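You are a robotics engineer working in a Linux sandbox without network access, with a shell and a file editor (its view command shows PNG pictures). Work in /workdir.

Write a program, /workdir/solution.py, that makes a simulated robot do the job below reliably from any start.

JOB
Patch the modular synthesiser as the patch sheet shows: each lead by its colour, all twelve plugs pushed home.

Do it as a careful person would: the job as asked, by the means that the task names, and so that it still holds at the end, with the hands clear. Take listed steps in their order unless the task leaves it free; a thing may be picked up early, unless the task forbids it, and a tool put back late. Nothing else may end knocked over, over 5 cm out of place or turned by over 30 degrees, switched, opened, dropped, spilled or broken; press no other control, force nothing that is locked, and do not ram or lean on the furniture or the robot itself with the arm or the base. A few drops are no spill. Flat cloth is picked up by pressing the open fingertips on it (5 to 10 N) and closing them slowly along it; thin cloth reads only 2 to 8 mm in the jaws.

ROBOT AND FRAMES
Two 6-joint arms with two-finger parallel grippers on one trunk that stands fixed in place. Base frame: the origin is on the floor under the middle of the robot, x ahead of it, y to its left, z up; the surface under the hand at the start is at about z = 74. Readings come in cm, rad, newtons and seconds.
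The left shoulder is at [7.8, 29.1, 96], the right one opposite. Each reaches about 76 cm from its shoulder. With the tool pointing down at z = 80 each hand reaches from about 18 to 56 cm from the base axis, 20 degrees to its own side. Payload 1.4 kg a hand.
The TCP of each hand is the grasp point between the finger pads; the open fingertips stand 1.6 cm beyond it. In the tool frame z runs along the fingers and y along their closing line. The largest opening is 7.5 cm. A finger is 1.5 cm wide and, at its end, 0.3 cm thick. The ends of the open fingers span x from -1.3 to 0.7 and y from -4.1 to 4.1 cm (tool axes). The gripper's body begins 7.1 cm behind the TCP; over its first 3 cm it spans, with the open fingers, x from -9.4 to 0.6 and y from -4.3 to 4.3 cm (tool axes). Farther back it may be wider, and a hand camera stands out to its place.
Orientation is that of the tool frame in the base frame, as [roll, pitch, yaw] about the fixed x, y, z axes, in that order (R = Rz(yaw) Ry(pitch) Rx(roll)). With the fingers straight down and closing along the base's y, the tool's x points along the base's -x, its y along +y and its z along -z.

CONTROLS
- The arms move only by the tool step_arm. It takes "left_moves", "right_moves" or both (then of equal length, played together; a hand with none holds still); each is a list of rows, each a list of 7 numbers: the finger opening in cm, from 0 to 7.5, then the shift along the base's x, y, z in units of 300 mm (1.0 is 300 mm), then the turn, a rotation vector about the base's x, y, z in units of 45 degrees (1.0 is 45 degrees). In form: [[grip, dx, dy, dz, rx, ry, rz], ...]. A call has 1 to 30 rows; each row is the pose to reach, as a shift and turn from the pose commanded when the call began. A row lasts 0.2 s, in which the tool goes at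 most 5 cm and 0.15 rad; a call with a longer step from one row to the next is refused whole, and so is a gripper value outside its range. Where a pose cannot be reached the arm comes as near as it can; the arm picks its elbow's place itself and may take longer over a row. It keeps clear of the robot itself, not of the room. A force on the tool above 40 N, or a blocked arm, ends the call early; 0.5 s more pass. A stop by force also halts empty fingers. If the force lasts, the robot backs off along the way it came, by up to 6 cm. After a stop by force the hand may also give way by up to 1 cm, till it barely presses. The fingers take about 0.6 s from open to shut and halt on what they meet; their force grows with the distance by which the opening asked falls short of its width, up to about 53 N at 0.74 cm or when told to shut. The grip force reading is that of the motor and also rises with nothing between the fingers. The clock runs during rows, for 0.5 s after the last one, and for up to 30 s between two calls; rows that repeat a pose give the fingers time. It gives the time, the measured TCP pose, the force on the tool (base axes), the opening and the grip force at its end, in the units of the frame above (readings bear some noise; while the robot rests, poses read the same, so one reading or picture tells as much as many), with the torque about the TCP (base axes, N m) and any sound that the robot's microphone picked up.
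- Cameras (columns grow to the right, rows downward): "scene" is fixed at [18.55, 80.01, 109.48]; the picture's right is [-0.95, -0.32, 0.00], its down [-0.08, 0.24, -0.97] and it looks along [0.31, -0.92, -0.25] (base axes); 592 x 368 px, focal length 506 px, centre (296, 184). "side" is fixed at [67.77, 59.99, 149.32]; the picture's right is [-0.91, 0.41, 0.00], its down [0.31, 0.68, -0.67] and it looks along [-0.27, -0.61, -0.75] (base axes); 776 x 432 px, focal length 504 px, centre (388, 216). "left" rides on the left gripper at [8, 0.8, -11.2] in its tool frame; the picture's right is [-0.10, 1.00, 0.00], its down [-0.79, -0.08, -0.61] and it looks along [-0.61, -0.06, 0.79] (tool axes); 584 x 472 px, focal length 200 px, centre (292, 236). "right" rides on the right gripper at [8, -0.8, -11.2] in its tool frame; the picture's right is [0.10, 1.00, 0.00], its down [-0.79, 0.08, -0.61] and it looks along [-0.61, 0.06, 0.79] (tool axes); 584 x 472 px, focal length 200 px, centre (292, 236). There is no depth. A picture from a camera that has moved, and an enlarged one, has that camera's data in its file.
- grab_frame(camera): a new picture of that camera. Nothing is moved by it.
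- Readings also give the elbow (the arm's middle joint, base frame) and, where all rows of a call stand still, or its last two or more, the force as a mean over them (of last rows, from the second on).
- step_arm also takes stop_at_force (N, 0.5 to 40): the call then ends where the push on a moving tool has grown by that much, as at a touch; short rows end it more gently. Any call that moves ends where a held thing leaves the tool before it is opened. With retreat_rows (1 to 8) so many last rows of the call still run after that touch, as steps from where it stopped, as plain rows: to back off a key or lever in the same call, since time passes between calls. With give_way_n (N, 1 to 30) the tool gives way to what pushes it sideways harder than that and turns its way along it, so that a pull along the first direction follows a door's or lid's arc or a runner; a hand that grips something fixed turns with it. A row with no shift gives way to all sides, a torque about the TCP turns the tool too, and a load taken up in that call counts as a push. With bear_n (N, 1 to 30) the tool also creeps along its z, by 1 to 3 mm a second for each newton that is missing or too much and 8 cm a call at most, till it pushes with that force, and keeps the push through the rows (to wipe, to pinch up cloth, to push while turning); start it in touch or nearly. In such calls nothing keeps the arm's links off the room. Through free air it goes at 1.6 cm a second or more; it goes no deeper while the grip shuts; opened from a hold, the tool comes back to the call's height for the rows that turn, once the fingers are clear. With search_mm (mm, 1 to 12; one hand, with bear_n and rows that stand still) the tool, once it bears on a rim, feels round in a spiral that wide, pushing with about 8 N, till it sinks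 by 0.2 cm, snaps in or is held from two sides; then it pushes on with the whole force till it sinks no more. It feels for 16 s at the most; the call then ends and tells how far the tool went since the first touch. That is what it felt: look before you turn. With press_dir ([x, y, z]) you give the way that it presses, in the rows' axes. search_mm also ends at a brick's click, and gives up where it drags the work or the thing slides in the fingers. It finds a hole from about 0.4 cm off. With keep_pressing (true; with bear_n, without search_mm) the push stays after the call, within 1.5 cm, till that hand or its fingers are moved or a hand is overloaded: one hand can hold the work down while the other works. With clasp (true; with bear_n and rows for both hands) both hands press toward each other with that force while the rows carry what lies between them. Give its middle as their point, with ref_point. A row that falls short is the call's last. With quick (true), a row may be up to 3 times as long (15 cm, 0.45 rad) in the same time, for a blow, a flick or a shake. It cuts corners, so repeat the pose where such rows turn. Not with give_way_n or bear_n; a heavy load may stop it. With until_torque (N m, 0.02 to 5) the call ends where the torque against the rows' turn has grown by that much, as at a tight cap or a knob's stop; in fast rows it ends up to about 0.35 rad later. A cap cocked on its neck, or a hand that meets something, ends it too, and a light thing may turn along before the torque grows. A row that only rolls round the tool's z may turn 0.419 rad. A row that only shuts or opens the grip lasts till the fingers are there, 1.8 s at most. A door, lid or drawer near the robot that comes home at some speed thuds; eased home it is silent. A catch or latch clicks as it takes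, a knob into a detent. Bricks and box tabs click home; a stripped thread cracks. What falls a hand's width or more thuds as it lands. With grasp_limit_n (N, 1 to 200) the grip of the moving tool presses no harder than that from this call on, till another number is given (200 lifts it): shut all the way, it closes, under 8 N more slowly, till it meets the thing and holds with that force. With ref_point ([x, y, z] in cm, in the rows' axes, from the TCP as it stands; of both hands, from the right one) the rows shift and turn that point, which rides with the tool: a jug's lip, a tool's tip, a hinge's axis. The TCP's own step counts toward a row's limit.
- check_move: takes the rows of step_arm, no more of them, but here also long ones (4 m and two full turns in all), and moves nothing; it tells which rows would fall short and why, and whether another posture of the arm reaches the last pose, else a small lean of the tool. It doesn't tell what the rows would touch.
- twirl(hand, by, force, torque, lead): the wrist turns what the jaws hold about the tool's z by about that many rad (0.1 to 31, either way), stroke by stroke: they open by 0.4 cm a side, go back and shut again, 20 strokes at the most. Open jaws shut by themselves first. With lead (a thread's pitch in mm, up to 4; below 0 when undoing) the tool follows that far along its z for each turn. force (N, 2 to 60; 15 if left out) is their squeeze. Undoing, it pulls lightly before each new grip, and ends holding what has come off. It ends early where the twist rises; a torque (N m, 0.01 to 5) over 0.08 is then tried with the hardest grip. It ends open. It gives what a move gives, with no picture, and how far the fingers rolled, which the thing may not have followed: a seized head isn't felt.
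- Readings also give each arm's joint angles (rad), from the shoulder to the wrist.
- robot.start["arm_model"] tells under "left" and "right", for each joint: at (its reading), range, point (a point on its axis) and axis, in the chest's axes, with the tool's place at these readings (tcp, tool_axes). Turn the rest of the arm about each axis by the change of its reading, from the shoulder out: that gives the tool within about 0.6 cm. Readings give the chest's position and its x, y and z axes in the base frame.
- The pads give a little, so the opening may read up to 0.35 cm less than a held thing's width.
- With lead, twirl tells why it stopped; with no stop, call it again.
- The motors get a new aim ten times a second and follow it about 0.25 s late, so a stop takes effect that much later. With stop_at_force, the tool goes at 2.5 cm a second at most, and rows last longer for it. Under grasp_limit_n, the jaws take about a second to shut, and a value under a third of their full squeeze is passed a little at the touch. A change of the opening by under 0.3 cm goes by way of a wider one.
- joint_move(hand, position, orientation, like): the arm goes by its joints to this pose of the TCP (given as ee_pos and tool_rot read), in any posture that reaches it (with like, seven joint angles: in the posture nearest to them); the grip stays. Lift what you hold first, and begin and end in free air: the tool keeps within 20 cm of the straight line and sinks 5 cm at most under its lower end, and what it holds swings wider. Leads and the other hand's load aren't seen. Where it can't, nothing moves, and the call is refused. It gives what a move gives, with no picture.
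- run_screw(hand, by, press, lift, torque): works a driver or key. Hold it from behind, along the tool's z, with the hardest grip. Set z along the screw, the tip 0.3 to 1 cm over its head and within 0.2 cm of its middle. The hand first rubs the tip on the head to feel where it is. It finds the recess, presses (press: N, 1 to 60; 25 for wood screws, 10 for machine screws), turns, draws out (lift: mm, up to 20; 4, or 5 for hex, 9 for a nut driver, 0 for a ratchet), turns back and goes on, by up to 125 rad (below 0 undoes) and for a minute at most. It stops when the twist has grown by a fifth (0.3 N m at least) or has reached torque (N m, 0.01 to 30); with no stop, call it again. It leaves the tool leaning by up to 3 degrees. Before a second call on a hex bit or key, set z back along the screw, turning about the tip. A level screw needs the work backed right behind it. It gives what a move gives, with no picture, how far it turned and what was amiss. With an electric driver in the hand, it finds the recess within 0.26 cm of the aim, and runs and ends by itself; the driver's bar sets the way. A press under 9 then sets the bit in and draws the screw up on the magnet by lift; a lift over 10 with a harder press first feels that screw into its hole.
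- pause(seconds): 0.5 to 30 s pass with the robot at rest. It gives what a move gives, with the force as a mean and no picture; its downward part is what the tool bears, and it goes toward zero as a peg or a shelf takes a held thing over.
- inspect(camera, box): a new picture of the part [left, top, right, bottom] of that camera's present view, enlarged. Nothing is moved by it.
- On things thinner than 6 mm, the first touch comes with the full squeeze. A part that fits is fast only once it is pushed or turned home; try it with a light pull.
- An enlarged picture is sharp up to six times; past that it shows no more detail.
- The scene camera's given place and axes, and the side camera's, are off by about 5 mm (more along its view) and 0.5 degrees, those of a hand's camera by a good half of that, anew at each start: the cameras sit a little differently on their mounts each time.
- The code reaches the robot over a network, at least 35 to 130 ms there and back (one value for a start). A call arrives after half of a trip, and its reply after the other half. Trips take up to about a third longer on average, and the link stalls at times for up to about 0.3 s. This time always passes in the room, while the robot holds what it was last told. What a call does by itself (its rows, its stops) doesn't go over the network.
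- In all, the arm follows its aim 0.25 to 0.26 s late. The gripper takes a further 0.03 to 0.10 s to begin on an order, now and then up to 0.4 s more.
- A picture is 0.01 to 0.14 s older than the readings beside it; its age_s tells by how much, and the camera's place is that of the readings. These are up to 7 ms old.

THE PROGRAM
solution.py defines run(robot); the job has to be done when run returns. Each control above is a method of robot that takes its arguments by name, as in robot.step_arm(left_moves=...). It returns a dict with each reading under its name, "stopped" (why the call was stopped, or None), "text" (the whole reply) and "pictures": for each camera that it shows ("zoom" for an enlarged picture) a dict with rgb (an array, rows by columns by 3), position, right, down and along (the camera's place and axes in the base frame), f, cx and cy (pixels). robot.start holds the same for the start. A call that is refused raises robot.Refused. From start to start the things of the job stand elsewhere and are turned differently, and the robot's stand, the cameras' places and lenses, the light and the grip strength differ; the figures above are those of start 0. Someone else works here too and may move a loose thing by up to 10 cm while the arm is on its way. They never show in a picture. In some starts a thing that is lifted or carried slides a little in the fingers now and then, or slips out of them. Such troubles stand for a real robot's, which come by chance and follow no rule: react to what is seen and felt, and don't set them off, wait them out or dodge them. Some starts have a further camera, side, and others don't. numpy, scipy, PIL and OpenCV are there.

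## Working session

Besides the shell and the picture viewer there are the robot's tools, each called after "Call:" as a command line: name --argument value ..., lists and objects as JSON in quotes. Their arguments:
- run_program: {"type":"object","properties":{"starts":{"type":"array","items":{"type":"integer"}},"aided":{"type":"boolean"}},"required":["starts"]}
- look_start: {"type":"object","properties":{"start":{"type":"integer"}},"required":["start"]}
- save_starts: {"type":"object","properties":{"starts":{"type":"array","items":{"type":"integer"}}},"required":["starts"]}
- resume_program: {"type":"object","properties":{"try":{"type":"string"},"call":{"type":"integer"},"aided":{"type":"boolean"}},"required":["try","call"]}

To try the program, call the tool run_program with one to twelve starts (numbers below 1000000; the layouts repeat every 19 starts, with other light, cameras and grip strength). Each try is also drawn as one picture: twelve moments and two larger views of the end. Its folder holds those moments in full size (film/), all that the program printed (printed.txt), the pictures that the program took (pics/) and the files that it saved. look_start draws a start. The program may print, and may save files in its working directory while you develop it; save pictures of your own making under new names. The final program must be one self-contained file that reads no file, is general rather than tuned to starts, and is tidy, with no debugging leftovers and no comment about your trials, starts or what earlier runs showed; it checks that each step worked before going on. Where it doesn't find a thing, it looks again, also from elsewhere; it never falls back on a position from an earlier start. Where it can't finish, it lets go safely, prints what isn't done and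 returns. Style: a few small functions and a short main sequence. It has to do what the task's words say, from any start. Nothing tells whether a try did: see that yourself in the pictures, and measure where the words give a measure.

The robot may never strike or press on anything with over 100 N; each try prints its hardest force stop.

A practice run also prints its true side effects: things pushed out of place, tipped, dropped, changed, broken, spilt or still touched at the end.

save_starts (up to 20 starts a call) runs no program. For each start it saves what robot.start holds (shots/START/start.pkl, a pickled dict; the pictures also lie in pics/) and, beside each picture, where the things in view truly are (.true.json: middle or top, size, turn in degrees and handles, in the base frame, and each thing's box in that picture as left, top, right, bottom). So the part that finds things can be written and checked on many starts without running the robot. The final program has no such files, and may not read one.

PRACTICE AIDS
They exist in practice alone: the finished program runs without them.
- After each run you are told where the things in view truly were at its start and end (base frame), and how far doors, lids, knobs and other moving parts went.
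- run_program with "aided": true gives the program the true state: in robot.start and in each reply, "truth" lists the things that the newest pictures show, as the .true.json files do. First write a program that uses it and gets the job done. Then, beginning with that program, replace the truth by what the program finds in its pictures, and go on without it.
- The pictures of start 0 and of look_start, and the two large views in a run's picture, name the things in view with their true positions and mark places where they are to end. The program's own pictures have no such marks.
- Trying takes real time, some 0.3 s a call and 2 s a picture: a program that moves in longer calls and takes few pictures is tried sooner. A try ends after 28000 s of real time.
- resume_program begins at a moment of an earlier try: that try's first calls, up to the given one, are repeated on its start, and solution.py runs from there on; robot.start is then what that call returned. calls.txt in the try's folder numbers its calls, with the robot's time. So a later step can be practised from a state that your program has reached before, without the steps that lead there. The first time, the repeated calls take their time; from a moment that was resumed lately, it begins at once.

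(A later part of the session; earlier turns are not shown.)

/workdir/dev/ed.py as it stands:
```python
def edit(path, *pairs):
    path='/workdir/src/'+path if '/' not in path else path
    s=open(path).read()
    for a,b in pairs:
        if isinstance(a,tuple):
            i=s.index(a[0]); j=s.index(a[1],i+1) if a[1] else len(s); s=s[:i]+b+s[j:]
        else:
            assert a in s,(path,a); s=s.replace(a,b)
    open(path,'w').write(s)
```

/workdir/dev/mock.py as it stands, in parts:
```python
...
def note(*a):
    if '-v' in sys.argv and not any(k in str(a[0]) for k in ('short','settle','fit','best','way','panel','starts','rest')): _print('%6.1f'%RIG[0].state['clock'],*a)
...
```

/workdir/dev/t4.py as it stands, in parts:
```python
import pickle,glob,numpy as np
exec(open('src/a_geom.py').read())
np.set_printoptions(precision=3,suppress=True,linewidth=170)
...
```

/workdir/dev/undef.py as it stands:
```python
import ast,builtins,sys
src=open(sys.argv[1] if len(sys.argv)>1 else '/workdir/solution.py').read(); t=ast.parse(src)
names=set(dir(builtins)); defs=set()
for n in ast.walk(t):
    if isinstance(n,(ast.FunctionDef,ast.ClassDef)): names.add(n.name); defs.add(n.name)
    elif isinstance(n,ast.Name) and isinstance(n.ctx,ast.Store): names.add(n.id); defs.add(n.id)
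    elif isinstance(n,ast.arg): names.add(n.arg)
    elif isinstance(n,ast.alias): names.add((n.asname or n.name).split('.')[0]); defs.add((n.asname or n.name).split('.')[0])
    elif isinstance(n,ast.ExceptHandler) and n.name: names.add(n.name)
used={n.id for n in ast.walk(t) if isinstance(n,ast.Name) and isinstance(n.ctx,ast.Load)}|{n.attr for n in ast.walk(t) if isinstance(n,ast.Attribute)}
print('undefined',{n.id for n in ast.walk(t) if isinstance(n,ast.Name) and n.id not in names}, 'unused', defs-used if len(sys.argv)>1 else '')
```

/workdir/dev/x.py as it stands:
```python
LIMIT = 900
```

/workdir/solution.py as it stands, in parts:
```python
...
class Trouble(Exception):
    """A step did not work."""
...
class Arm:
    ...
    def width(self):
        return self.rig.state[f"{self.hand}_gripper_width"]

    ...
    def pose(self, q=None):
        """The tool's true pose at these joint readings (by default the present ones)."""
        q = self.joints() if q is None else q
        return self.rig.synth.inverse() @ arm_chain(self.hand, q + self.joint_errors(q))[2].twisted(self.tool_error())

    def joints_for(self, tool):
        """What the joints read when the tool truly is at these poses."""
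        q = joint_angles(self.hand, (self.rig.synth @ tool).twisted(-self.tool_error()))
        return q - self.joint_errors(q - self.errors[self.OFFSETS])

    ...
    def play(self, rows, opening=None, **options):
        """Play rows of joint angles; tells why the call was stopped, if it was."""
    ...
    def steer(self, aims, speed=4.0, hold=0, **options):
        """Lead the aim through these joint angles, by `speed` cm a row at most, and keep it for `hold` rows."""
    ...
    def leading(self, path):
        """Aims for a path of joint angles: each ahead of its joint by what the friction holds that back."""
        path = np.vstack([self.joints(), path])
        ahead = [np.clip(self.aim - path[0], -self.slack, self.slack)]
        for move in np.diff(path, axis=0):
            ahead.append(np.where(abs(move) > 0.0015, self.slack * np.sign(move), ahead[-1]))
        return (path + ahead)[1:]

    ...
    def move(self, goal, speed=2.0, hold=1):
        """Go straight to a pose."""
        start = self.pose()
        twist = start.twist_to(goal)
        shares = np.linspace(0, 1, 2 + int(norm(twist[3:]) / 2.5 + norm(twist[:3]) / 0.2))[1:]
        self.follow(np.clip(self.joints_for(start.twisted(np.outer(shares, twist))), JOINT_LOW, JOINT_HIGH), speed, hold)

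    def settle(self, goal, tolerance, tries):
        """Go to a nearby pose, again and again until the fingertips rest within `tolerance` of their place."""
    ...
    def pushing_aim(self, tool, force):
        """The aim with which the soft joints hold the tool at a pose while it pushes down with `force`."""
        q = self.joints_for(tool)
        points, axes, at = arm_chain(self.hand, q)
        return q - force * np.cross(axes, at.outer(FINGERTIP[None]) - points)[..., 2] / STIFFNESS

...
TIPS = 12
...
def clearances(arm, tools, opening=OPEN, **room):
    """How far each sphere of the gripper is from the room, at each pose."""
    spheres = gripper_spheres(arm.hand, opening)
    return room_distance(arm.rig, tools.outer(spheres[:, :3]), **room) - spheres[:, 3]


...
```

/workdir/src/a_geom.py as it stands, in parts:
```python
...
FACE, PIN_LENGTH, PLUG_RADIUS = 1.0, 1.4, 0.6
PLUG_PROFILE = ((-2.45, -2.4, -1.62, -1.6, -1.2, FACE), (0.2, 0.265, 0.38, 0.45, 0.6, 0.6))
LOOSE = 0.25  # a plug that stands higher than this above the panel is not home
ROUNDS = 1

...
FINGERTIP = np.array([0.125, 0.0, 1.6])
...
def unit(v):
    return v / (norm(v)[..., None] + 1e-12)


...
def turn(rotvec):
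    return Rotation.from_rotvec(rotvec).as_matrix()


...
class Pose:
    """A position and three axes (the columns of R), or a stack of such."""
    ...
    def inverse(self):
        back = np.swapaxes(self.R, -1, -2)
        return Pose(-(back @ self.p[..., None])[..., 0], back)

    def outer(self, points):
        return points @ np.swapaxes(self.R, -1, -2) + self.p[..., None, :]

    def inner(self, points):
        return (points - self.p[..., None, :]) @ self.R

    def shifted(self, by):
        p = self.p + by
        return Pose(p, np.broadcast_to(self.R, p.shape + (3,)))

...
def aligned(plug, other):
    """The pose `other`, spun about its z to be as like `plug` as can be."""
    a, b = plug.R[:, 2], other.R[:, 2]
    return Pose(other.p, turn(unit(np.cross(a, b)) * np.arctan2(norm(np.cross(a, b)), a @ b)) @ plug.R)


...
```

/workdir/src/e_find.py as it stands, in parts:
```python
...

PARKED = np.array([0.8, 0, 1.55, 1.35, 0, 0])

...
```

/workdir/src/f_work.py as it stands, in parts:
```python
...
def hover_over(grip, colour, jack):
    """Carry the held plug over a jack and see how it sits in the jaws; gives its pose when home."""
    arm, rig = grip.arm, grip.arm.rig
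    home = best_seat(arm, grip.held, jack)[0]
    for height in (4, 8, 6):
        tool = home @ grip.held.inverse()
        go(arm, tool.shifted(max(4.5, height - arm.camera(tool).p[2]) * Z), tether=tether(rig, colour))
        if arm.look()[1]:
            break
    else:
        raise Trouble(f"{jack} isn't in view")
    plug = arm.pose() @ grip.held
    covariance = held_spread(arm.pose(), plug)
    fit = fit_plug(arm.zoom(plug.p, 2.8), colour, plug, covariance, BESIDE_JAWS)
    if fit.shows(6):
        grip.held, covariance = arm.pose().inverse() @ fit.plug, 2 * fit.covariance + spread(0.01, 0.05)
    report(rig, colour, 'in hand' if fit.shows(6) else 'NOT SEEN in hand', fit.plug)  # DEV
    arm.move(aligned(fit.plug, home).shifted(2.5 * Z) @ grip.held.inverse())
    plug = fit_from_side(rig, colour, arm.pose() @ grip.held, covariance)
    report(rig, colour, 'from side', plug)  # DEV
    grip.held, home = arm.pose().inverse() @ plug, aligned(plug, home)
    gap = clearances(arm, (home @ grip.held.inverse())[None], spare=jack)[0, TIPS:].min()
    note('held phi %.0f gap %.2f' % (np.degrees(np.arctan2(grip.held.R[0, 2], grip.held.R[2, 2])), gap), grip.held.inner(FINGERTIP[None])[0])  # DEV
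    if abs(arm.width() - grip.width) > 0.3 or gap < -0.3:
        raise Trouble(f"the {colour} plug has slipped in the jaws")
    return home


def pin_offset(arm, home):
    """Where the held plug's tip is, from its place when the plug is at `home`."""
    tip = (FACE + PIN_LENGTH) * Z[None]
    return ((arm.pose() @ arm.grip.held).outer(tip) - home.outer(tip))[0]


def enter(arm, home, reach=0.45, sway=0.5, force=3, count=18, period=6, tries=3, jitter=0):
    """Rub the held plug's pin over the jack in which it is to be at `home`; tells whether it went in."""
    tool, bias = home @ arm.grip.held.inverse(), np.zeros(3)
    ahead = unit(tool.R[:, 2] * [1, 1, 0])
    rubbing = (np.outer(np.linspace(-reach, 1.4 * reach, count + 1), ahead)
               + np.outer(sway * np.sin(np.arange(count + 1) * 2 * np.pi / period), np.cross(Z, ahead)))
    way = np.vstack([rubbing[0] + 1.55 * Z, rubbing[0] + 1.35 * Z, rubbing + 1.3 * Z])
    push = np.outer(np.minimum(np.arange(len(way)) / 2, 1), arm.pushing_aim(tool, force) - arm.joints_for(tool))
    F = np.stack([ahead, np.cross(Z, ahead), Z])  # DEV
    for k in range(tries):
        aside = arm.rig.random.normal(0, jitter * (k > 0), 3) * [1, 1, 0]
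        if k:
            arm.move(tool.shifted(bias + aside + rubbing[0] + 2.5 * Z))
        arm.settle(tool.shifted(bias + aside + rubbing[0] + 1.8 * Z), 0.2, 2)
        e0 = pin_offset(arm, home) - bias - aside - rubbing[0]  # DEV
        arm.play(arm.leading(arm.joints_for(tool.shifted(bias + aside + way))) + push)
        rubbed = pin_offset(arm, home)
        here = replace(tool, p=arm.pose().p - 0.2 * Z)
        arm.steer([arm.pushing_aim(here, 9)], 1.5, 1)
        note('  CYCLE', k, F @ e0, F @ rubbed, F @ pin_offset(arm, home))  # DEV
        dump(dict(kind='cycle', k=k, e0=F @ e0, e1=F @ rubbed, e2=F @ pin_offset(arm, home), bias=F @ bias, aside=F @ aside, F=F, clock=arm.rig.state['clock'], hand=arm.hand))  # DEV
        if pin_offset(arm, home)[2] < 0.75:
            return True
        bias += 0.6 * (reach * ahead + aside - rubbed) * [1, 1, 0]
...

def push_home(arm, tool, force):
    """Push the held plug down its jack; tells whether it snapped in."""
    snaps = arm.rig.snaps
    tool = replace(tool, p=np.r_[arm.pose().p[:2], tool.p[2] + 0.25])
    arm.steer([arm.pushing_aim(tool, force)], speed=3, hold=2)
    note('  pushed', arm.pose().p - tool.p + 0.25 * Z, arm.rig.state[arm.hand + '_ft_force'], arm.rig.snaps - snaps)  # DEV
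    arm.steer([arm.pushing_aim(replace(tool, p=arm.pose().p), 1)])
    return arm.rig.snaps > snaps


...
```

```bash
cd /workdir && sed -i 's/PARKED = np.array(\[0.8, 0, 1.55, 1.35, 0, 0\])/PARKED = np.array([0.6, -0.4, 1.2, 1.0, 0, 0])/' src/e_find.py && for s in 21 22 23 25 27 28 29 30 32 34 38; do echo "--- $s"; grep -E "^ *[0-9.]+ (found|close|in hand|NOT SEEN|from side|held phi|  choice|SEATED)" runs/014_start$s/notes.txt | awk '/ choice /{if (c++) next} !/ choice /{c=0} {print} /held phi/{if (++h>=2) exit}' | sed -e 's/  */ /g' -e 's/\[ /[/g' -e 's/ \]/]/g' | awk '/SEATED/{p=1} p' | grep -v SEATED | cut -c1-140; done
```

```text
--- 21
 50.0 found purple [-11.58 -22.1 -3.82] [-0.46 -0.83 -0.31] | err [-0.03 -0.15 0.38] tilt 72/76
 50.0 choice 7.1 l phi61 tilt-20 skew0 e0.68 aside-0.00 gap0.85 fault0.00 m5.9 AMP LEVEL [-11.58 -22.1 -3.82]
 53.7 close purple [-11.72 -22.48 -4.07] [-0.47 -0.83 -0.3] | err [-0.18 -0.54 0.13] tilt 72/76
 63.6 in hand purple [-3.18 -17.31 5.69] [0.16 -0.01 -0.99] | err [0.16 -0.42 -0.01] tilt 9/6
 65.4 from side purple [-3.63 -17.48 3.57] [-0.28 0.02 -0.96] | err [0.05 -0.49 0.07] tilt 16/15
 65.4 held phi 69 gap 1.14 [-0.28 0.09 0.12]
--- 22
 60.9 found red [-13.48 7.05 -4.38] [-0.98 -0.17 0.] | err [0.33 -1.34 -1.08] tilt 90/48
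 60.9 choice 3.9 l phi104 tilt0 skew-4 e0.61 aside0.04 gap2.12 fault0.00 m4.5 None [-13.48 7.05 -4.38]
 68.7 close red [-13.55 7.18 -3.31] [-0.6 -0.18 -0.78] | err [0.26 -1.22 -0.01] tilt 39/48
 68.7 choice 7.7 l phi49 tilt0 skew0 e0.74 aside-0.00 gap3.22 fault0.00 m6.5 OSC PITCH [-13.55 7.18 -3.31]
 71.2 close red [-13.46 7.24 -3.43] [-0.61 -0.17 -0.78] | err [0.35 -1.15 -0.13] tilt 39/48
 79.4 in hand red [-0.23 12.05 4.99] [-0.18 -0. -0.98] | err [0.25 -1.26 -0.11] tilt 10/21
 81.3 from side red [0.03 12.3 3.47] [-0.21 0. -0.98] | err [0.11 -1.42 0.07] tilt 12/11
 81.3 held phi 71 gap 1.42 [-0.08 0.03 -0.42]
--- 23
 54.9 found blue [-15.49 -13.73 -4.04] [-0.74 -0.62 -0.25] | err [0.1 0.16 0.16] tilt 75/75
 54.9 choice 7.2 l phi66 tilt-7 skew0 e0.71 aside0.01 gap0.75 fault0.00 m6.0 FILTER IN [-15.49 -13.73 -4.04]
 58.0 close blue [-15.63 -13.81 -4.14] [-0.71 -0.62 -0.35] | err [-0.03 0.07 0.06] tilt 70/75
 69.5 in hand blue [0.03 -8.3 5.72] [-0.1 0.02 -0.99] | err [0.33 0.27 0.02] tilt 6/10
 71.2 from side blue [-0.16 -9. 3.46] [-0.08 0. -1.] | err [-0.04 0.08 0.06] tilt 5/4
 71.2 held phi 76 gap -0.11 [-0.46 -0.04 -0.16]
--- 25
 57.1 found purple [-10.75 11.2 -4.43] [-0.37 0.93 -0.] | err [-0.47 -0.18 -0.03] tilt 90/90
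 57.1 choice 4.0 r phi-94 tilt0 skew0 e0.56 aside-0.00 gap2.04 fault0.00 m4.6 None [-10.75 11.2 -4.43]
 61.9 close purple [-10.76 11.2 -4.39] [-0.37 0.93 -0.] | err [-0.48 -0.18 0.01] tilt 90/90
 80.1 found purple [-18.7 4.73 -4.41] [-0.88 0.47 -0.] | err [-0.44 -0.14 -0.01] tilt 90/89
 80.1 choice 6.2 r phi68 tilt11 skew0 e0.43 aside-0.01 gap0.67 fault0.01 m5.0 ENV OUT [-18.7 4.73 -4.41]
 83.4 close purple [-18.69 4.7 -4.4] [-0.88 0.47 -0.] | err [-0.44 -0.17 -0.] tilt 90/89
 95.8 in hand purple [-3.35 3.52 5.85] [0.02 -0.01 -1.] | err [-0.46 -0.17 -0.05] tilt 2/1
 97.7 from side purple [-3.41 3.5 3.59] [-0.04 -0.01 -1.] | err [-0.51 -0.19 -0.01] tilt 3/2
 97.7 held phi 69 gap 1.80 [-0.11 -0.04 -0.54]
--- 27
 49.5 found red [-9.86 22.73 -4.18] [-0.97 -0.2 -0.12] | err [0.02 0.12 -0.28] tilt 83/65
 49.5 choice 4.7 l phi68 tilt-32 skew0 e0.53 aside-0.25 gap0.65 fault0.00 m4.7 SEQ PITCH [-9.86 22.73 -4.18]
 63.9 close red [-9.86 22.4 -4.14] [-0.8 -0.19 -0.57] | err [0.02 -0.21 -0.24] tilt 55/65
 63.9 choice 7.1 l phi67 tilt-10 skew0 e0.71 aside0.01 gap0.70 fault0.00 m5.9 SEQ PITCH [-9.86 22.4 -4.14]
 67.2 close red [-9.69 22.51 -4.23] [-0.77 -0.09 -0.63] | err [0.19 -0.1 -0.33] tilt 51/65
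 76.3 in hand red [-0.29 15.96 5.55] [-0.2 0.02 -0.98] | err [0.11 0.07 0.05] tilt 12/16
 78.3 from side red [-0.09 15.66 3.64] [-0.03 0. -1.] | err [-0.11 -0.06 0.14] tilt 2/4
 78.3 held phi 81 gap -0.85 [-0.82 0.03 -0.49]
--- 28
 69.6 found purple [-7.9 12.3 -4.41] [-0.15 0.94 -0.32] | err [-0.31 0.12 -0.21] tilt 71/73
 69.6 choice 5.8 r phi68 tilt33 skew0 e0.43 aside0.03 gap0.70 fault0.00 m4.6 ENV OUT [-7.9 12.3 -4.41]
 74.1 close purple [-7.99 12.11 -4.13] [-0.15 0.93 -0.33] | err [-0.4 -0.07 0.07] tilt 71/73
 84.8 in hand purple [-3.43 3.22 6.54] [-0.02 0. -1.] | err [-0.5 -0.05 0.04] tilt 1/3
 87.5 from side purple [-3.02 3.56 3.45] [-0.02 0. -1.] | err [-0.39 0.2 0.05] tilt 1/2
 87.5 held phi 70 gap 1.06 [0.06 -0.06 0.14]
--- 29
 54.0 found blue [-11.39 -16.87 -4.38] [-0.66 -0.75 -0.] | err [0.3 0.62 -0.18] tilt 90/73
 54.0 choice 3.9 l phi107 tilt-3 skew0 e0.56 aside-0.01 gap2.05 fault0.00 m4.5 None [-11.39 -16.87 -4.38]
 59.5 close blue [-11.35 -16.82 -3.73] [-0.48 -0.81 -0.33] | err [0.34 0.67 0.47] tilt 71/73
 59.5 choice 7.3 l phi68 tilt0 skew0 e0.75 aside0.01 gap0.70 fault0.00 m6.1 FILTER IN [-11.35 -16.82 -3.73]
 62.5 close blue [-11.43 -16.79 -3.72] [-0.48 -0.81 -0.33] | err [0.26 0.7 0.48] tilt 71/73
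 77.2 in hand blue [-0.09 -8.72 5.67] [-0.17 0.01 -0.99] | err [0.27 0.73 -0.03] tilt 10/13
 79.1 from side blue [-0.09 -8.52 2.99] [-0.04 0.01 -1.] | err [0.28 0.73 -0.01] tilt 2/3
 79.1 held phi 79 gap -0.29 [-0.19 0.12 -0.64]
--- 30
 52.4 found purple [-11.63 11.1 -4.44] [-0.46 0.89 -0.] | err [-0.18 0.47 -0.04] tilt 90/90
 52.4 choice 3.9 r phi-119 tilt0 skew0 e0.56 aside-0.02 gap0.84 fault0.00 m4.5 None [-11.63 11.1 -4.44]
 59.6 close purple [-11.7 11.09 -4.39] [-0.46 0.89 0.] | err [-0.25 0.46 0.01] tilt 90/90
 83.3 found purple [-18.3 4.55 -4.36] [-0.8 0.6 -0.] | err [-0.23 0.5 0.04] tilt 90/89
 83.3 choice 6.5 r phi68 tilt10 skew0 e0.49 aside0.02 gap0.69 fault0.00 m5.3 ENV OUT [-18.3 4.55 -4.36]
 86.5 close purple [-18.25 4.51 -4.4] [-0.8 0.59 -0.] | err [-0.19 0.46 0.] tilt 90/89
 99.3 in hand purple [-3.08 3.75 5.7] [0.11 -0. -0.99] | err [-0.1 0.53 0.] tilt 6/1
 101.3 from side purple [-3.63 3.35 3.41] [-0.14 -0.01 -0.99] | err [-0.19 0.48 0.01] tilt 8/7
 101.3 held phi 70 gap 1.69 [-0.19 -0.07 -0.47]
--- 32
 49.1 found blue [-13.61 -14.66 -4.52] [-0.75 -0.61 -0.25] | err [0.03 -0.31 -0.32] tilt 75/73
 49.1 choice 6.9 l phi68 tilt-8 skew0 e0.55 aside0.00 gap0.71 fault0.00 m5.7 FILTER IN [-13.61 -14.66 -4.52]
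 53.4 close blue [-13.52 -14.5 -4.51] [-0.75 -0.61 -0.25] | err [0.13 -0.16 -0.31] tilt 76/73
 66.3 in hand blue [-0.33 -8.49 6.41] [0.04 0.01 -1.] | err [0.16 -0.07 0.01] tilt 2/2
 68.3 from side blue [-0.05 -9.09 3.76] [0. -0.01 -1.] | err [0.2 -0.09 -0.04] tilt 1/1
 68.3 held phi 66 gap 1.16 [-0.5 0.09 0.21]
--- 34
 68.2 found red [-12.17 5.78 -4.34] [-1. -0.01 0.] | err [0.19 0.21 -0.44] tilt 90/65
 68.2 choice 4.0 l phi121 tilt0 skew-1 e0.66 aside0.00 gap1.86 fault0.00 m4.6 None [-12.17 5.78 -4.34]
 76.0 close red [-11.86 5.66 -3.89] [-0.91 -0.04 -0.41] | err [0.5 0.08 0.01] tilt 66/65
 76.0 choice 7.4 l phi64 tilt0 skew0 e0.75 aside-0.00 gap0.74 fault0.00 m6.2 OSC PITCH [-11.86 5.66 -3.89]
 79.2 close red [-12.3 5.94 -4.12] [-0.91 -0.04 -0.41] | err [0.06 0.36 -0.22] tilt 66/65
 90.7 in hand red [-0.49 12.3 5.47] [-0.04 0.02 -1.] | err [0.61 0.16 -0.03] tilt 3/2
 93.2 from side red [-0.19 12.22 3.7] [-0. -0. -1.] | err [0.42 0.22 0.] tilt 0/1
 93.2 held phi 66 gap 1.05 [-0.78 0.08 -0.02]
--- 38
 54.3 found red [-12.55 5.75 -3.99] [-0.88 -0.13 -0.46] | err [0.45 0.81 -0.19] tilt 63/63
 54.3 choice 7.6 l phi61 tilt0 skew0 e0.75 aside0.00 gap0.71 fault0.00 m6.4 OSC PITCH [-12.55 5.75 -3.99]
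 58.6 close red [-12.44 5.79 -4.05] [-0.83 -0.13 -0.54] | err [0.56 0.85 -0.25] tilt 57/63
 68.5 in hand red [-0.09 11.96 5.51] [0.07 -0. -1.] | err [0.58 0.88 0.01] tilt 4/6
 70.2 from side red [-0.25 12.32 3.49] [-0.18 0.01 -0.98] | err [0.32 0.94 0.09] tilt 11/10
 70.2 held phi 68 gap 1.24 [-0.72 -0.07 0.06]
```

```bash
cd /workdir && python3 - <<'E'
exec(open('/workdir/dev/ed.py').read())
edit('f_work.py',
(("    grip.held, home = arm.pose().inverse() @ plug, aligned(plug, home)","def pin_offset"),
'''    grip.held = arm.pose().inverse() @ plug
    note('held phi %.0f' % np.degrees(np.arctan2(grip.held.R[0, 2], grip.held.R[2, 2])), grip.held.inner(FINGERTIP[None])[0])  # DEV
    if abs(arm.width() - grip.width) > 0.3:
        raise Trouble(f"the {colour} plug has slipped in the jaws")
    return leaned(grip, aligned(plug, home), jack)


def leaned(grip, home, jack):
    """A held plug's pose in a jack, leaned about its tip as far as is needed to keep the hand off the table."""
    angles, tip = np.linspace(-0.28, 0.28, 15), Pose(TIP, np.eye(3))
    leans = Pose(0 * Z, turn(np.outer(angles, grip.held.R[1])))
    homes = home @ tip @ leans @ tip.inverse()
    gaps = clearances(grip.arm, homes @ grip.held.inverse(), spare=jack)[:, TIPS:].min(1)
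    best = np.argmax(np.minimum(gaps, 0.5) - abs(angles))
    note('lean %.0f gap %.2f (%.2f)' % (np.degrees(angles[best]), gaps[best], gaps[7]))  # DEV
    if gaps[best] < -0.1:
        raise Trouble("the plug has turned in the jaws")
    return homes[best]


'''),
(("def pin_offset","def push_home"),
'''def pin_offset(arm, home):
    """Where the held plug's tip is, from its place when the plug is at `home`."""
    return ((arm.pose() @ arm.grip.held).outer(TIP[None]) - home.outer(TIP[None]))[0]


def enter(arm, home):
    """Rub the held plug's pin in a zigzag over the jack in which it is to be at `home`; tells whether it went in."""
    tool, bias = home @ arm.grip.held.inverse(), np.zeros(3)
    ahead = unit(tool.R[:, 2] * [1, 1, 0])
    zigzag = (np.outer(np.linspace(-0.45, 0.63, 19), ahead)
              + np.outer(0.8 * np.sin(np.arange(19) * np.pi / 3), np.cross(Z, ahead)))
    way = np.vstack([zigzag[0] + 1.55 * Z, zigzag[0] + 1.35 * Z, zigzag + 1.3 * Z])
    push = np.outer(np.minimum(np.arange(len(way)) / 2, 1), arm.pushing_aim(tool, 3) - arm.joints_for(tool))
    F = np.stack([ahead, np.cross(Z, ahead), Z])  # DEV
    for k in range(3):
        if k:
            arm.move(tool.shifted(bias + zigzag[0] + 2.5 * Z))
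        arm.settle(tool.shifted(bias + zigzag[0] + 1.8 * Z), 0.2, 2)
        arm.play(arm.leading(arm.joints_for(tool.shifted(bias + way))) + push)
        rubbed = pin_offset(arm, home)
        arm.steer([arm.pushing_aim(replace(tool, p=arm.pose().p - 0.2 * Z), 9)], 1.5, 1)
        note('  CYCLE', k, F @ rubbed, F @ pin_offset(arm, home))  # DEV
        if pin_offset(arm, home)[2] < 0.72:
            return True
        bias += 0.6 * (0.45 * ahead - rubbed) * [1, 1, 0]
    return False


'''))
edit('a_geom.py',("PLUG_PROFILE =","TIP = (FACE + PIN_LENGTH) * Z\nPLUG_PROFILE ="),("ROUNDS = 1","ROUNDS = 2"))
E
echo "LIMIT = 1300" > dev/x.py; python3 dev/mock.py 0 2 2>&1 | tail -12; bash dev/b.sh dev/x.py; python3 dev/undef.py solution.py | tail
```

```text
#### layout 0
   COLLISION -0.69 [ 11.23 -18.97  -4.  ] ['settle', 'move', 'follow']
   COLLISION -0.54 [ 11.23 -18.97  -4.  ] ['pick_up', 'take', 'take']
510 All twelve plugs are home.
cpu 32 clock 510
#### layout 2
468 All twelve plugs are home.
cpu 23 clock 468
undefined set() unused {'_', '__matmul__', '__getitem__', 'run', '__init__'}
```

Call:
run_program --starts '[57,66,71,58,67,62,59,60]' --aided true

```text
start 57: the program ran to its end; ended at 871 s after 665 calls; force stops 0; side effects: none; picture: runs/015_start57/film.png
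truly, at the start (base frame, cm): red patch lead middle [33.1, 4.4, 74.3]; red plug middle [33.0, 17.6, 74.6], turned 1.0 degrees; red plug middle [33.1, -8.8, 74.6], turned 180.0 degrees; yellow patch lead middle [36.3, -0.7, 74.3]; yellow plug middle [37.4, 15.4, 74.6], turned 176.0 degrees; yellow plug middle [35.4, -16.9, 74.6], turned -3.0 degrees; blue patch lead middle [39.9, 3.8, 74.3]; blue plug middle [39.6, 22.0, 74.6], turned -179.0 degrees; blue plug middle [40.4, -14.4, 74.6], turned 2.0 degrees; green patch lead middle [70.3, 8.0, 74.3]; green plug middle [70.2, 22.2, 74.6], turned 0.0 degrees; green plug middle [70.2, -6.2, 74.6], turned 180.0 degrees; purple patch lead middle [44.5, 6.1, 74.3]; purple plug middle [44.9, 25.3, 74.6], turned 177.0 degrees; purple plug middle [44.1, -13.0, 74.6], turned 0.0 degrees; orange patch lead middle [65.2, 2.6, 74.3]
truly, at the end (base frame, cm): red patch lead middle [56.0, 19.7, 85.4]; red plug middle [53.8, 23.8, 80.0], turned 14.0 degrees; red plug middle [53.8, 20.2, 80.0], turned 118.0 degrees; yellow patch lead middle [55.6, 18.2, 86.1]; yellow plug middle [50.3, 25.5, 80.0], turned 6.0 degrees; yellow plug middle [53.9, 13.2, 80.1], turned 110.0 degrees; blue patch lead middle [55.5, 9.3, 88.4]; blue plug middle [53.9, 16.8, 80.1], turned 60.0 degrees; blue plug middle [54.1, -0.7, 80.0], turned -178.0 degrees; green patch lead middle [51.5, -0.4, 87.6]; green plug middle [50.6, 4.5, 80.0], turned -72.0 degrees; green plug middle [50.7, -2.6, 80.0], turned -152.0 degrees; purple patch lead middle [51.1, 1.8, 89.0]; purple plug middle [50.5, 11.5, 80.0], turned 26.0 degrees; purple plug middle [50.8, -9.5, 80.1], turned -159.0 degrees; orange patch lead middle [65.1, 2.4, 74.3]
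263 blue: there is no place to lay the blue plug
284 blue: there is no place to lay the blue plug
318 blue: the jaws didn't close on the plug alone
420 orange: the jaws didn't close on the plug alone
444 orange: the orange plug isn't where it was seen
469 orange: the orange plug can't be gripped where it lies
493 orange: the orange plug can't be gripped where it lies
516 green: the jaws didn't close on the plug alone
541 green: the jaws didn't close on the plug alone
553 green: the green plug can't be gripped where it lies
815 orange: the orange plug can't be gripped where it lies
823 orange: the orange plug can't be gripped where it lies
843 orange: the orange plug can't be gripped where it lies
856 orange: the orange plug can't be gripped where it lies
870 Not sure to be home: FILTER OUT, AMP IN

start 66: the program ran to its end; ended at 738 s after 525 calls; force stops 0; side effects: none; picture: runs/015_start66/film.png
truly, at the start (base frame, cm): red patch lead middle [33.5, -11.8, 74.3]; red plug middle [34.0, 1.4, 74.6], turned -2.0 degrees; red plug middle [32.8, -25.0, 74.6], turned 177.0 degrees; yellow patch lead middle [36.5, -0.2, 74.3]; yellow plug middle [36.3, 16.0, 74.6], turned -179.0 degrees; yellow plug middle [36.9, -16.4, 74.6], turned 2.0 degrees; blue patch lead middle [40.3, -4.1, 74.3]; blue plug middle [40.4, 14.1, 74.6], turned 180.0 degrees; blue plug middle [40.4, -22.3, 74.6], turned 0.0 degrees; green patch lead middle [69.7, -12.5, 74.3]; green plug middle [69.6, 1.7, 74.6], turned 1.0 degrees; green plug middle [69.7, -26.7, 74.6], turned 180.0 degrees; purple patch lead middle [44.3, -3.1, 74.3]; purple plug middle [45.1, 16.1, 74.6], turned 176.0 degrees; purple plug middle [43.6, -22.2, 74.6], turned -1.0 degrees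; orange patch lead middle [67.3, -1.3, 74.3]
truly, at the end (base frame, cm): red patch lead middle [54.4, 9.4, 86.8]; red plug middle [53.6, 13.1, 80.0], turned 10.0 degrees; red plug middle [53.8, 9.6, 80.0], turned 135.0 degrees; yellow patch lead middle [57.2, 8.9, 82.4]; yellow plug middle [50.1, 14.7, 80.0], turned 1.0 degrees; yellow plug middle [54.2, 2.6, 80.0], turned 105.0 degrees; blue patch lead middle [59.4, 0.4, 81.9]; blue plug middle [54.0, 6.1, 80.1], turned 55.0 degrees; blue plug middle [55.1, -11.3, 80.1], turned -170.0 degrees; green patch lead middle [52.0, -8.6, 87.7]; green plug middle [51.3, -6.3, 80.0], turned -20.0 degrees; green plug middle [51.8, -13.3, 80.0], turned -113.0 degrees; purple patch lead middle [52.4, -9.0, 88.9]; purple plug middle [50.9, 0.7, 80.1], turned 40.0 degrees; purple plug middle [52.2, -20.3, 80.1], turned -166.0 degrees; orange patch lead middle [56.6, -17.4, 87.2]
302 orange: the left arm was stopped on its way
329 orange: the left arm was stopped on its way
586 green: the green plug isn't where it was seen
738 All twelve plugs are home.

start 71: the program ran to its end; ended at 740 s after 572 calls; force stops 1, the hardest at 40 N; side effects: none; picture: runs/015_start71/film.png
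truly, at the start (base frame, cm): red patch lead middle [34.0, -12.8, 74.3]; red plug middle [34.1, 0.4, 74.6], turned 0.0 degrees; red plug middle [33.7, -26.0, 74.6], turned 179.0 degrees; yellow patch lead middle [36.2, 4.3, 74.3]; yellow plug middle [35.6, 20.5, 74.6], turned -178.0 degrees; yellow plug middle [36.9, -11.9, 74.6], turned 3.0 degrees; blue patch lead middle [38.7, -4.5, 74.3]; blue plug middle [39.5, 13.7, 74.6], turned 178.0 degrees; blue plug middle [37.9, -22.7, 74.6], turned -2.0 degrees; green patch lead middle [70.7, 2.1, 74.3]; green plug middle [70.7, 16.3, 74.6], turned 0.0 degrees; green plug middle [70.6, -12.1, 74.6], turned 179.0 degrees; purple patch lead middle [41.4, 1.3, 74.3]; purple plug middle [40.1, 20.4, 74.6], turned -175.0 degrees; purple plug middle [42.9, -17.9, 74.6], turned 4.0 degrees; orange patch lead middle [66.3, 3.0, 74.3]
truly, at the end (base frame, cm): red patch lead middle [54.2, 9.2, 86.7]; red plug middle [53.7, 13.0, 80.0], turned 3.0 degrees; red plug middle [53.6, 9.5, 80.0], turned 153.0 degrees; yellow patch lead middle [55.7, 7.8, 85.7]; yellow plug middle [50.4, 14.9, 80.0], turned -12.0 degrees; yellow plug middle [53.4, 2.5, 80.0], turned 119.0 degrees; blue patch lead middle [58.9, -3.6, 83.6]; blue plug middle [53.5, 6.0, 80.1], turned 62.0 degrees; blue plug middle [52.9, -11.5, 80.0], turned -178.0 degrees; green patch lead middle [50.2, -8.2, 87.6]; green plug middle [49.6, -6.1, 80.0], turned -38.0 degrees; green plug middle [49.4, -13.1, 80.0], turned -100.0 degrees; purple patch lead middle [50.4, -8.7, 88.9]; purple plug middle [49.9, 0.9, 80.0], turned 28.0 degrees; purple plug middle [49.1, -20.1, 80.0], turned -170.0 degrees; orange patch lead middle [54.4, -15.3, 86.6]
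266 blue: the jaws didn't close on the plug alone
456 green: the right arm was stopped on its way
486 green: the right arm was stopped on its way
740 All twelve plugs are home.

start 58: the program ran to its end; ended at 762 s after 559 calls; force stops 0; side effects: none; picture: runs/015_start58/film.png
truly, at the start (base frame, cm): red patch lead middle [32.8, -8.7, 74.3]; red plug middle [32.3, 4.4, 74.6], turned 2.0 degrees; red plug middle [33.2, -21.9, 74.6], turned -178.0 degrees; yellow patch lead middle [36.4, -3.0, 74.3]; yellow plug middle [35.8, 13.2, 74.6], turned -178.0 degrees; yellow plug middle [37.2, -19.2, 74.6], turned 3.0 degrees; blue patch lead middle [40.3, -4.1, 74.3]; blue plug middle [40.4, 14.1, 74.6], turned 180.0 degrees; blue plug middle [40.4, -22.3, 74.6], turned 0.0 degrees; green patch lead middle [70.9, 2.2, 74.3]; green plug middle [70.3, 16.4, 74.6], turned 2.0 degrees; green plug middle [71.2, -12.0, 74.6], turned -179.0 degrees; purple patch lead middle [43.3, -4.7, 74.3]; purple plug middle [43.3, 14.5, 74.6], turned 179.0 degrees; purple plug middle [43.3, -23.9, 74.6], turned 1.0 degrees; orange patch lead middle [68.3, -7.5, 74.3]
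truly, at the end (base frame, cm): red patch lead middle [53.5, 9.2, 86.8]; red plug middle [52.5, 12.7, 80.0], turned 14.0 degrees; red plug middle [52.9, 9.1, 80.0], turned 106.0 degrees; yellow patch lead middle [53.8, 7.4, 87.7]; yellow plug middle [48.9, 14.0, 80.0], turned 5.0 degrees; yellow plug middle [53.7, 2.2, 80.0], turned 120.0 degrees; blue patch lead middle [56.2, -1.5, 88.4]; blue plug middle [53.3, 5.7, 80.0], turned 55.0 degrees; blue plug middle [55.3, -11.7, 80.0], turned -172.0 degrees; green patch lead middle [53.2, -11.8, 87.4]; green plug middle [51.3, -6.9, 80.0], turned -52.0 degrees; green plug middle [52.1, -13.8, 80.1], turned -166.0 degrees; purple patch lead middle [52.1, -9.6, 89.0]; purple plug middle [50.5, 0.1, 80.1], turned 69.0 degrees; purple plug middle [52.9, -20.8, 80.1], turned -178.0 degrees; orange patch lead middle [56.6, -15.7, 87.3]
463 green: the green plug can't be gripped where it lies
589 green: the jaws didn't close on the plug alone
762 All twelve plugs are home.

start 67: the program ran to its end; ended at 786 s after 604 calls; force stops 2, the hardest at 40 N; side effects: none; picture: runs/015_start67/film.png
truly, at the start (base frame, cm): red patch lead middle [33.9, 9.6, 74.3]; red plug middle [33.7, 22.8, 74.6], turned 1.0 degrees; red plug middle [33.9, -3.6, 74.6], turned 180.0 degrees; yellow patch lead middle [37.3, 8.0, 74.3]; yellow plug middle [37.4, 24.2, 74.6], turned 180.0 degrees; yellow plug middle [37.4, -8.2, 74.6], turned 0.0 degrees; blue patch lead middle [40.3, 5.9, 74.3]; blue plug middle [40.4, 24.1, 74.6], turned 180.0 degrees; blue plug middle [40.4, -12.3, 74.6], turned 0.0 degrees; green patch lead middle [74.5, 11.8, 74.3]; green plug middle [76.0, 25.9, 74.6], turned -6.0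 degrees; green plug middle [72.9, -2.3, 74.6], turned 173.0 degrees; purple patch lead middle [43.3, 5.3, 74.3]; purple plug middle [43.3, 24.5, 74.6], turned 179.0 degrees; purple plug middle [43.3, -13.9, 74.6], turned 1.0 degrees; orange patch lead middle [66.4, 3.6, 74.3]
truly, at the end (base frame, cm): red patch lead middle [57.0, 16.1, 86.7]; red plug middle [56.5, 20.0, 80.0], turned 4.0 degrees; red plug middle [56.4, 16.5, 80.0], turned 126.0 degrees; yellow patch lead middle [58.6, 14.8, 85.6]; yellow plug middle [53.2, 21.9, 80.0], turned 1.0 degrees; yellow plug middle [56.1, 9.5, 80.1], turned 120.0 degrees; blue patch lead middle [61.8, 3.1, 84.3]; blue plug middle [56.3, 13.0, 80.1], turned 33.0 degrees; blue plug middle [55.6, -4.5, 80.1], turned -174.0 degrees; green patch lead middle [75.8, 12.5, 74.3]; green plug middle [77.7, 26.5, 74.6], turned 165.0 degrees; green plug middle [74.5, -1.7, 74.6], turned -1.0 degrees; purple patch lead middle [48.2, -1.2, 87.0]; purple plug middle [52.6, 7.9, 80.0], turned 9.0 degrees; purple plug middle [51.8, -13.1, 80.0], turned 141.0 degrees; orange patch lead middle [56.1, -7.9, 86.9]
404 green: the right arm was stopped on its way
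453 green: the jaws didn't close on the plug alone
490 green: the jaws didn't close on the plug alone
496 green: the green plug can't be gripped where it lies
670 green: the jaws didn't close on the plug alone
705 green: the jaws didn't close on the plug alone
755 green: the jaws didn't close on the plug alone
767 green: the green plug can't be gripped where it lies
786 Not sure to be home: LFO SINE, FILTER CUTOFF

start 62: the program ran to its end; ended at 637 s after 478 calls; force stops 0; side effects: none; picture: runs/015_start62/film.png
truly, at the start (base frame, cm): red patch lead middle [33.0, -2.0, 74.3]; red plug middle [33.1, 11.2, 74.6], turned 0.0 degrees; red plug middle [32.8, -15.2, 74.6], turned 179.0 degrees; yellow patch lead middle [36.0, 1.4, 74.3]; yellow plug middle [35.9, 17.6, 74.6], turned -179.0 degrees; yellow plug middle [36.4, -14.8, 74.6], turned 1.0 degrees; blue patch lead middle [38.6, -4.7, 74.3]; blue plug middle [39.7, 13.5, 74.6], turned 176.0 degrees; blue plug middle [37.7, -22.9, 74.6], turned -3.0 degrees; green patch lead middle [65.1, -11.6, 74.5]; green plug middle [60.8, 1.9, 74.6], turned 16.0 degrees; green plug middle [67.9, -25.5, 74.6], turned -171.0 degrees; purple patch lead middle [42.8, -7.5, 74.3]; purple plug middle [42.7, 11.7, 74.6], turned 179.0 degrees; purple plug middle [42.9, -26.7, 74.6], turned 1.0 degrees; orange patch lead middle [65.0, 3.0, 74.3]
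truly, at the end (base frame, cm): red patch lead middle [52.4, 10.2, 86.7]; red plug middle [51.8, 14.0, 80.0], turned 12.0 degrees; red plug middle [51.9, 10.4, 80.1], turned 130.0 degrees; yellow patch lead middle [53.7, 8.5, 86.1]; yellow plug middle [48.4, 15.7, 80.0], turned -2.0 degrees; yellow plug middle [51.9, 3.5, 80.0], turned 114.0 degrees; blue patch lead middle [56.8, -4.5, 84.4]; blue plug middle [51.9, 7.0, 80.1], turned 36.0 degrees; blue plug middle [52.1, -10.5, 80.1], turned -177.0 degrees; green patch lead middle [49.3, -7.4, 87.6]; green plug middle [48.6, -5.3, 80.0], turned -45.0 degrees; green plug middle [48.7, -12.3, 80.0], turned -106.0 degrees; purple patch lead middle [49.5, -8.0, 89.0]; purple plug middle [48.5, 1.7, 80.0], turned 40.0 degrees; purple plug middle [48.7, -19.3, 80.1], turned -158.0 degrees; orange patch lead middle [53.2, -17.2, 87.1]
415 green: the green plug isn't where it was seen
637 All twelve plugs are home.

start 59: the program ran to its end; ended at 646 s after 481 calls; force stops 0; side effects: none; picture: runs/015_start59/film.png
truly, at the start (base frame, cm): red patch lead middle [33.9, 19.8, 74.3]; red plug middle [24.5, 29.1, 74.6], turned 46.0 degrees; red plug middle [43.2, 10.5, 74.6], turned -135.0 degrees; yellow patch lead middle [32.3, 27.0, 74.3]; yellow plug middle [21.1, 38.7, 74.6], turned -136.0 degrees; yellow plug middle [43.6, 15.4, 74.6], turned 44.0 degrees; blue patch lead middle [34.9, 29.2, 74.3]; blue plug middle [22.1, 42.1, 74.6], turned -135.0 degrees; blue plug middle [47.9, 16.3, 74.6], turned 45.0 degrees; green patch lead middle [54.6, 51.8, 74.3]; green plug middle [44.5, 61.8, 74.6], turned 45.0 degrees; green plug middle [64.6, 41.7, 74.6], turned -135.0 degrees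; purple patch lead middle [37.5, 30.8, 74.3]; purple plug middle [23.9, 44.4, 74.6], turned -136.0 degrees; purple plug middle [51.1, 17.3, 74.6], turned 46.0 degrees; orange patch lead middle [54.0, 48.2, 74.3]
truly, at the end (base frame, cm): red patch lead middle [39.6, 48.2, 87.0]; red plug middle [36.7, 49.9, 80.0], turned 65.0 degrees; red plug middle [39.0, 47.3, 80.1], turned 179.0 degrees; yellow patch lead middle [41.4, 49.0, 84.8]; yellow plug middle [33.0, 49.0, 80.0], turned 68.0 degrees; yellow plug middle [43.6, 42.0, 80.1], turned -141.0 degrees; blue patch lead middle [48.6, 43.3, 84.6]; blue plug middle [41.3, 44.6, 80.0], turned 54.0 degrees; blue plug middle [52.8, 31.5, 80.1], turned 175.0 degrees; green patch lead middle [49.8, 31.7, 87.4]; green plug middle [46.8, 33.2, 80.0], turned 15.0 degrees; green plug middle [51.4, 27.9, 80.0], turned -102.0 degrees; purple patch lead middle [50.1, 31.2, 89.0]; purple plug middle [42.1, 38.4, 80.0], turned 44.0 degrees; purple plug middle [55.9, 22.6, 80.0], turned -167.0 degrees; orange patch lead middle [58.5, 27.0, 86.5]
414 green: the green plug isn't where it was seen
646 All twelve plugs are home.

start 60: the program ran to its end; ended at 723 s after 553 calls; force stops 1, the hardest at 46 N; side effects: none; picture: runs/015_start60/film.png
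truly, at the start (base frame, cm): red patch lead middle [28.6, -10.1, 74.3]; red plug middle [28.5, 3.1, 74.6], turned 0.0 degrees; red plug middle [28.5, -23.3, 74.6], turned 180.0 degrees; yellow patch lead middle [31.3, -6.5, 74.3]; yellow plug middle [30.6, 9.7, 74.6], turned -178.0 degrees; yellow plug middle [32.1, -22.7, 74.6], turned 3.0 degrees; blue patch lead middle [35.3, -9.1, 74.3]; blue plug middle [35.4, 9.1, 74.6], turned 180.0 degrees; blue plug middle [35.4, -27.3, 74.6], turned 0.0 degrees; green patch lead middle [66.3, -11.8, 74.3]; green plug middle [66.7, 2.3, 74.6], turned -2.0 degrees; green plug middle [65.7, -26.0, 74.6], turned 178.0 degrees; purple patch lead middle [40.8, -11.1, 74.3]; purple plug middle [41.8, 8.1, 74.6], turned 176.0 degrees; purple plug middle [39.9, -30.3, 74.6], turned -2.0 degrees; orange patch lead middle [62.6, -5.5, 74.3]
truly, at the end (base frame, cm): red patch lead middle [50.9, 5.5, 86.6]; red plug middle [50.4, 9.6, 80.0], turned -3.0 degrees; red plug middle [50.4, 6.1, 80.0], turned 129.0 degrees; yellow patch lead middle [52.2, 4.0, 85.4]; yellow plug middle [46.9, 11.3, 80.0], turned -4.0 degrees; yellow plug middle [50.4, -0.9, 80.0], turned 125.0 degrees; blue patch lead middle [55.6, -8.4, 82.6]; blue plug middle [50.4, 2.6, 80.1], turned 65.0 degrees; blue plug middle [50.5, -14.9, 80.0], turned 174.0 degrees; green patch lead middle [47.6, -11.3, 87.4]; green plug middle [47.1, -16.7, 80.0], turned 49.0 degrees; green plug middle [47.1, -9.7, 80.0], turned 176.0 degrees; purple patch lead middle [48.3, -12.4, 88.9]; purple plug middle [47.1, -2.7, 80.0], turned 44.0 degrees; purple plug middle [47.2, -23.7, 80.0], turned -178.0 degrees; orange patch lead middle [51.6, -19.8, 87.4]
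296 orange: the right arm was stopped on its way
315 orange: the jaws didn't close on the plug alone
334 orange: the orange plug can't be gripped where it lies
723 All twelve plugs are home.
```

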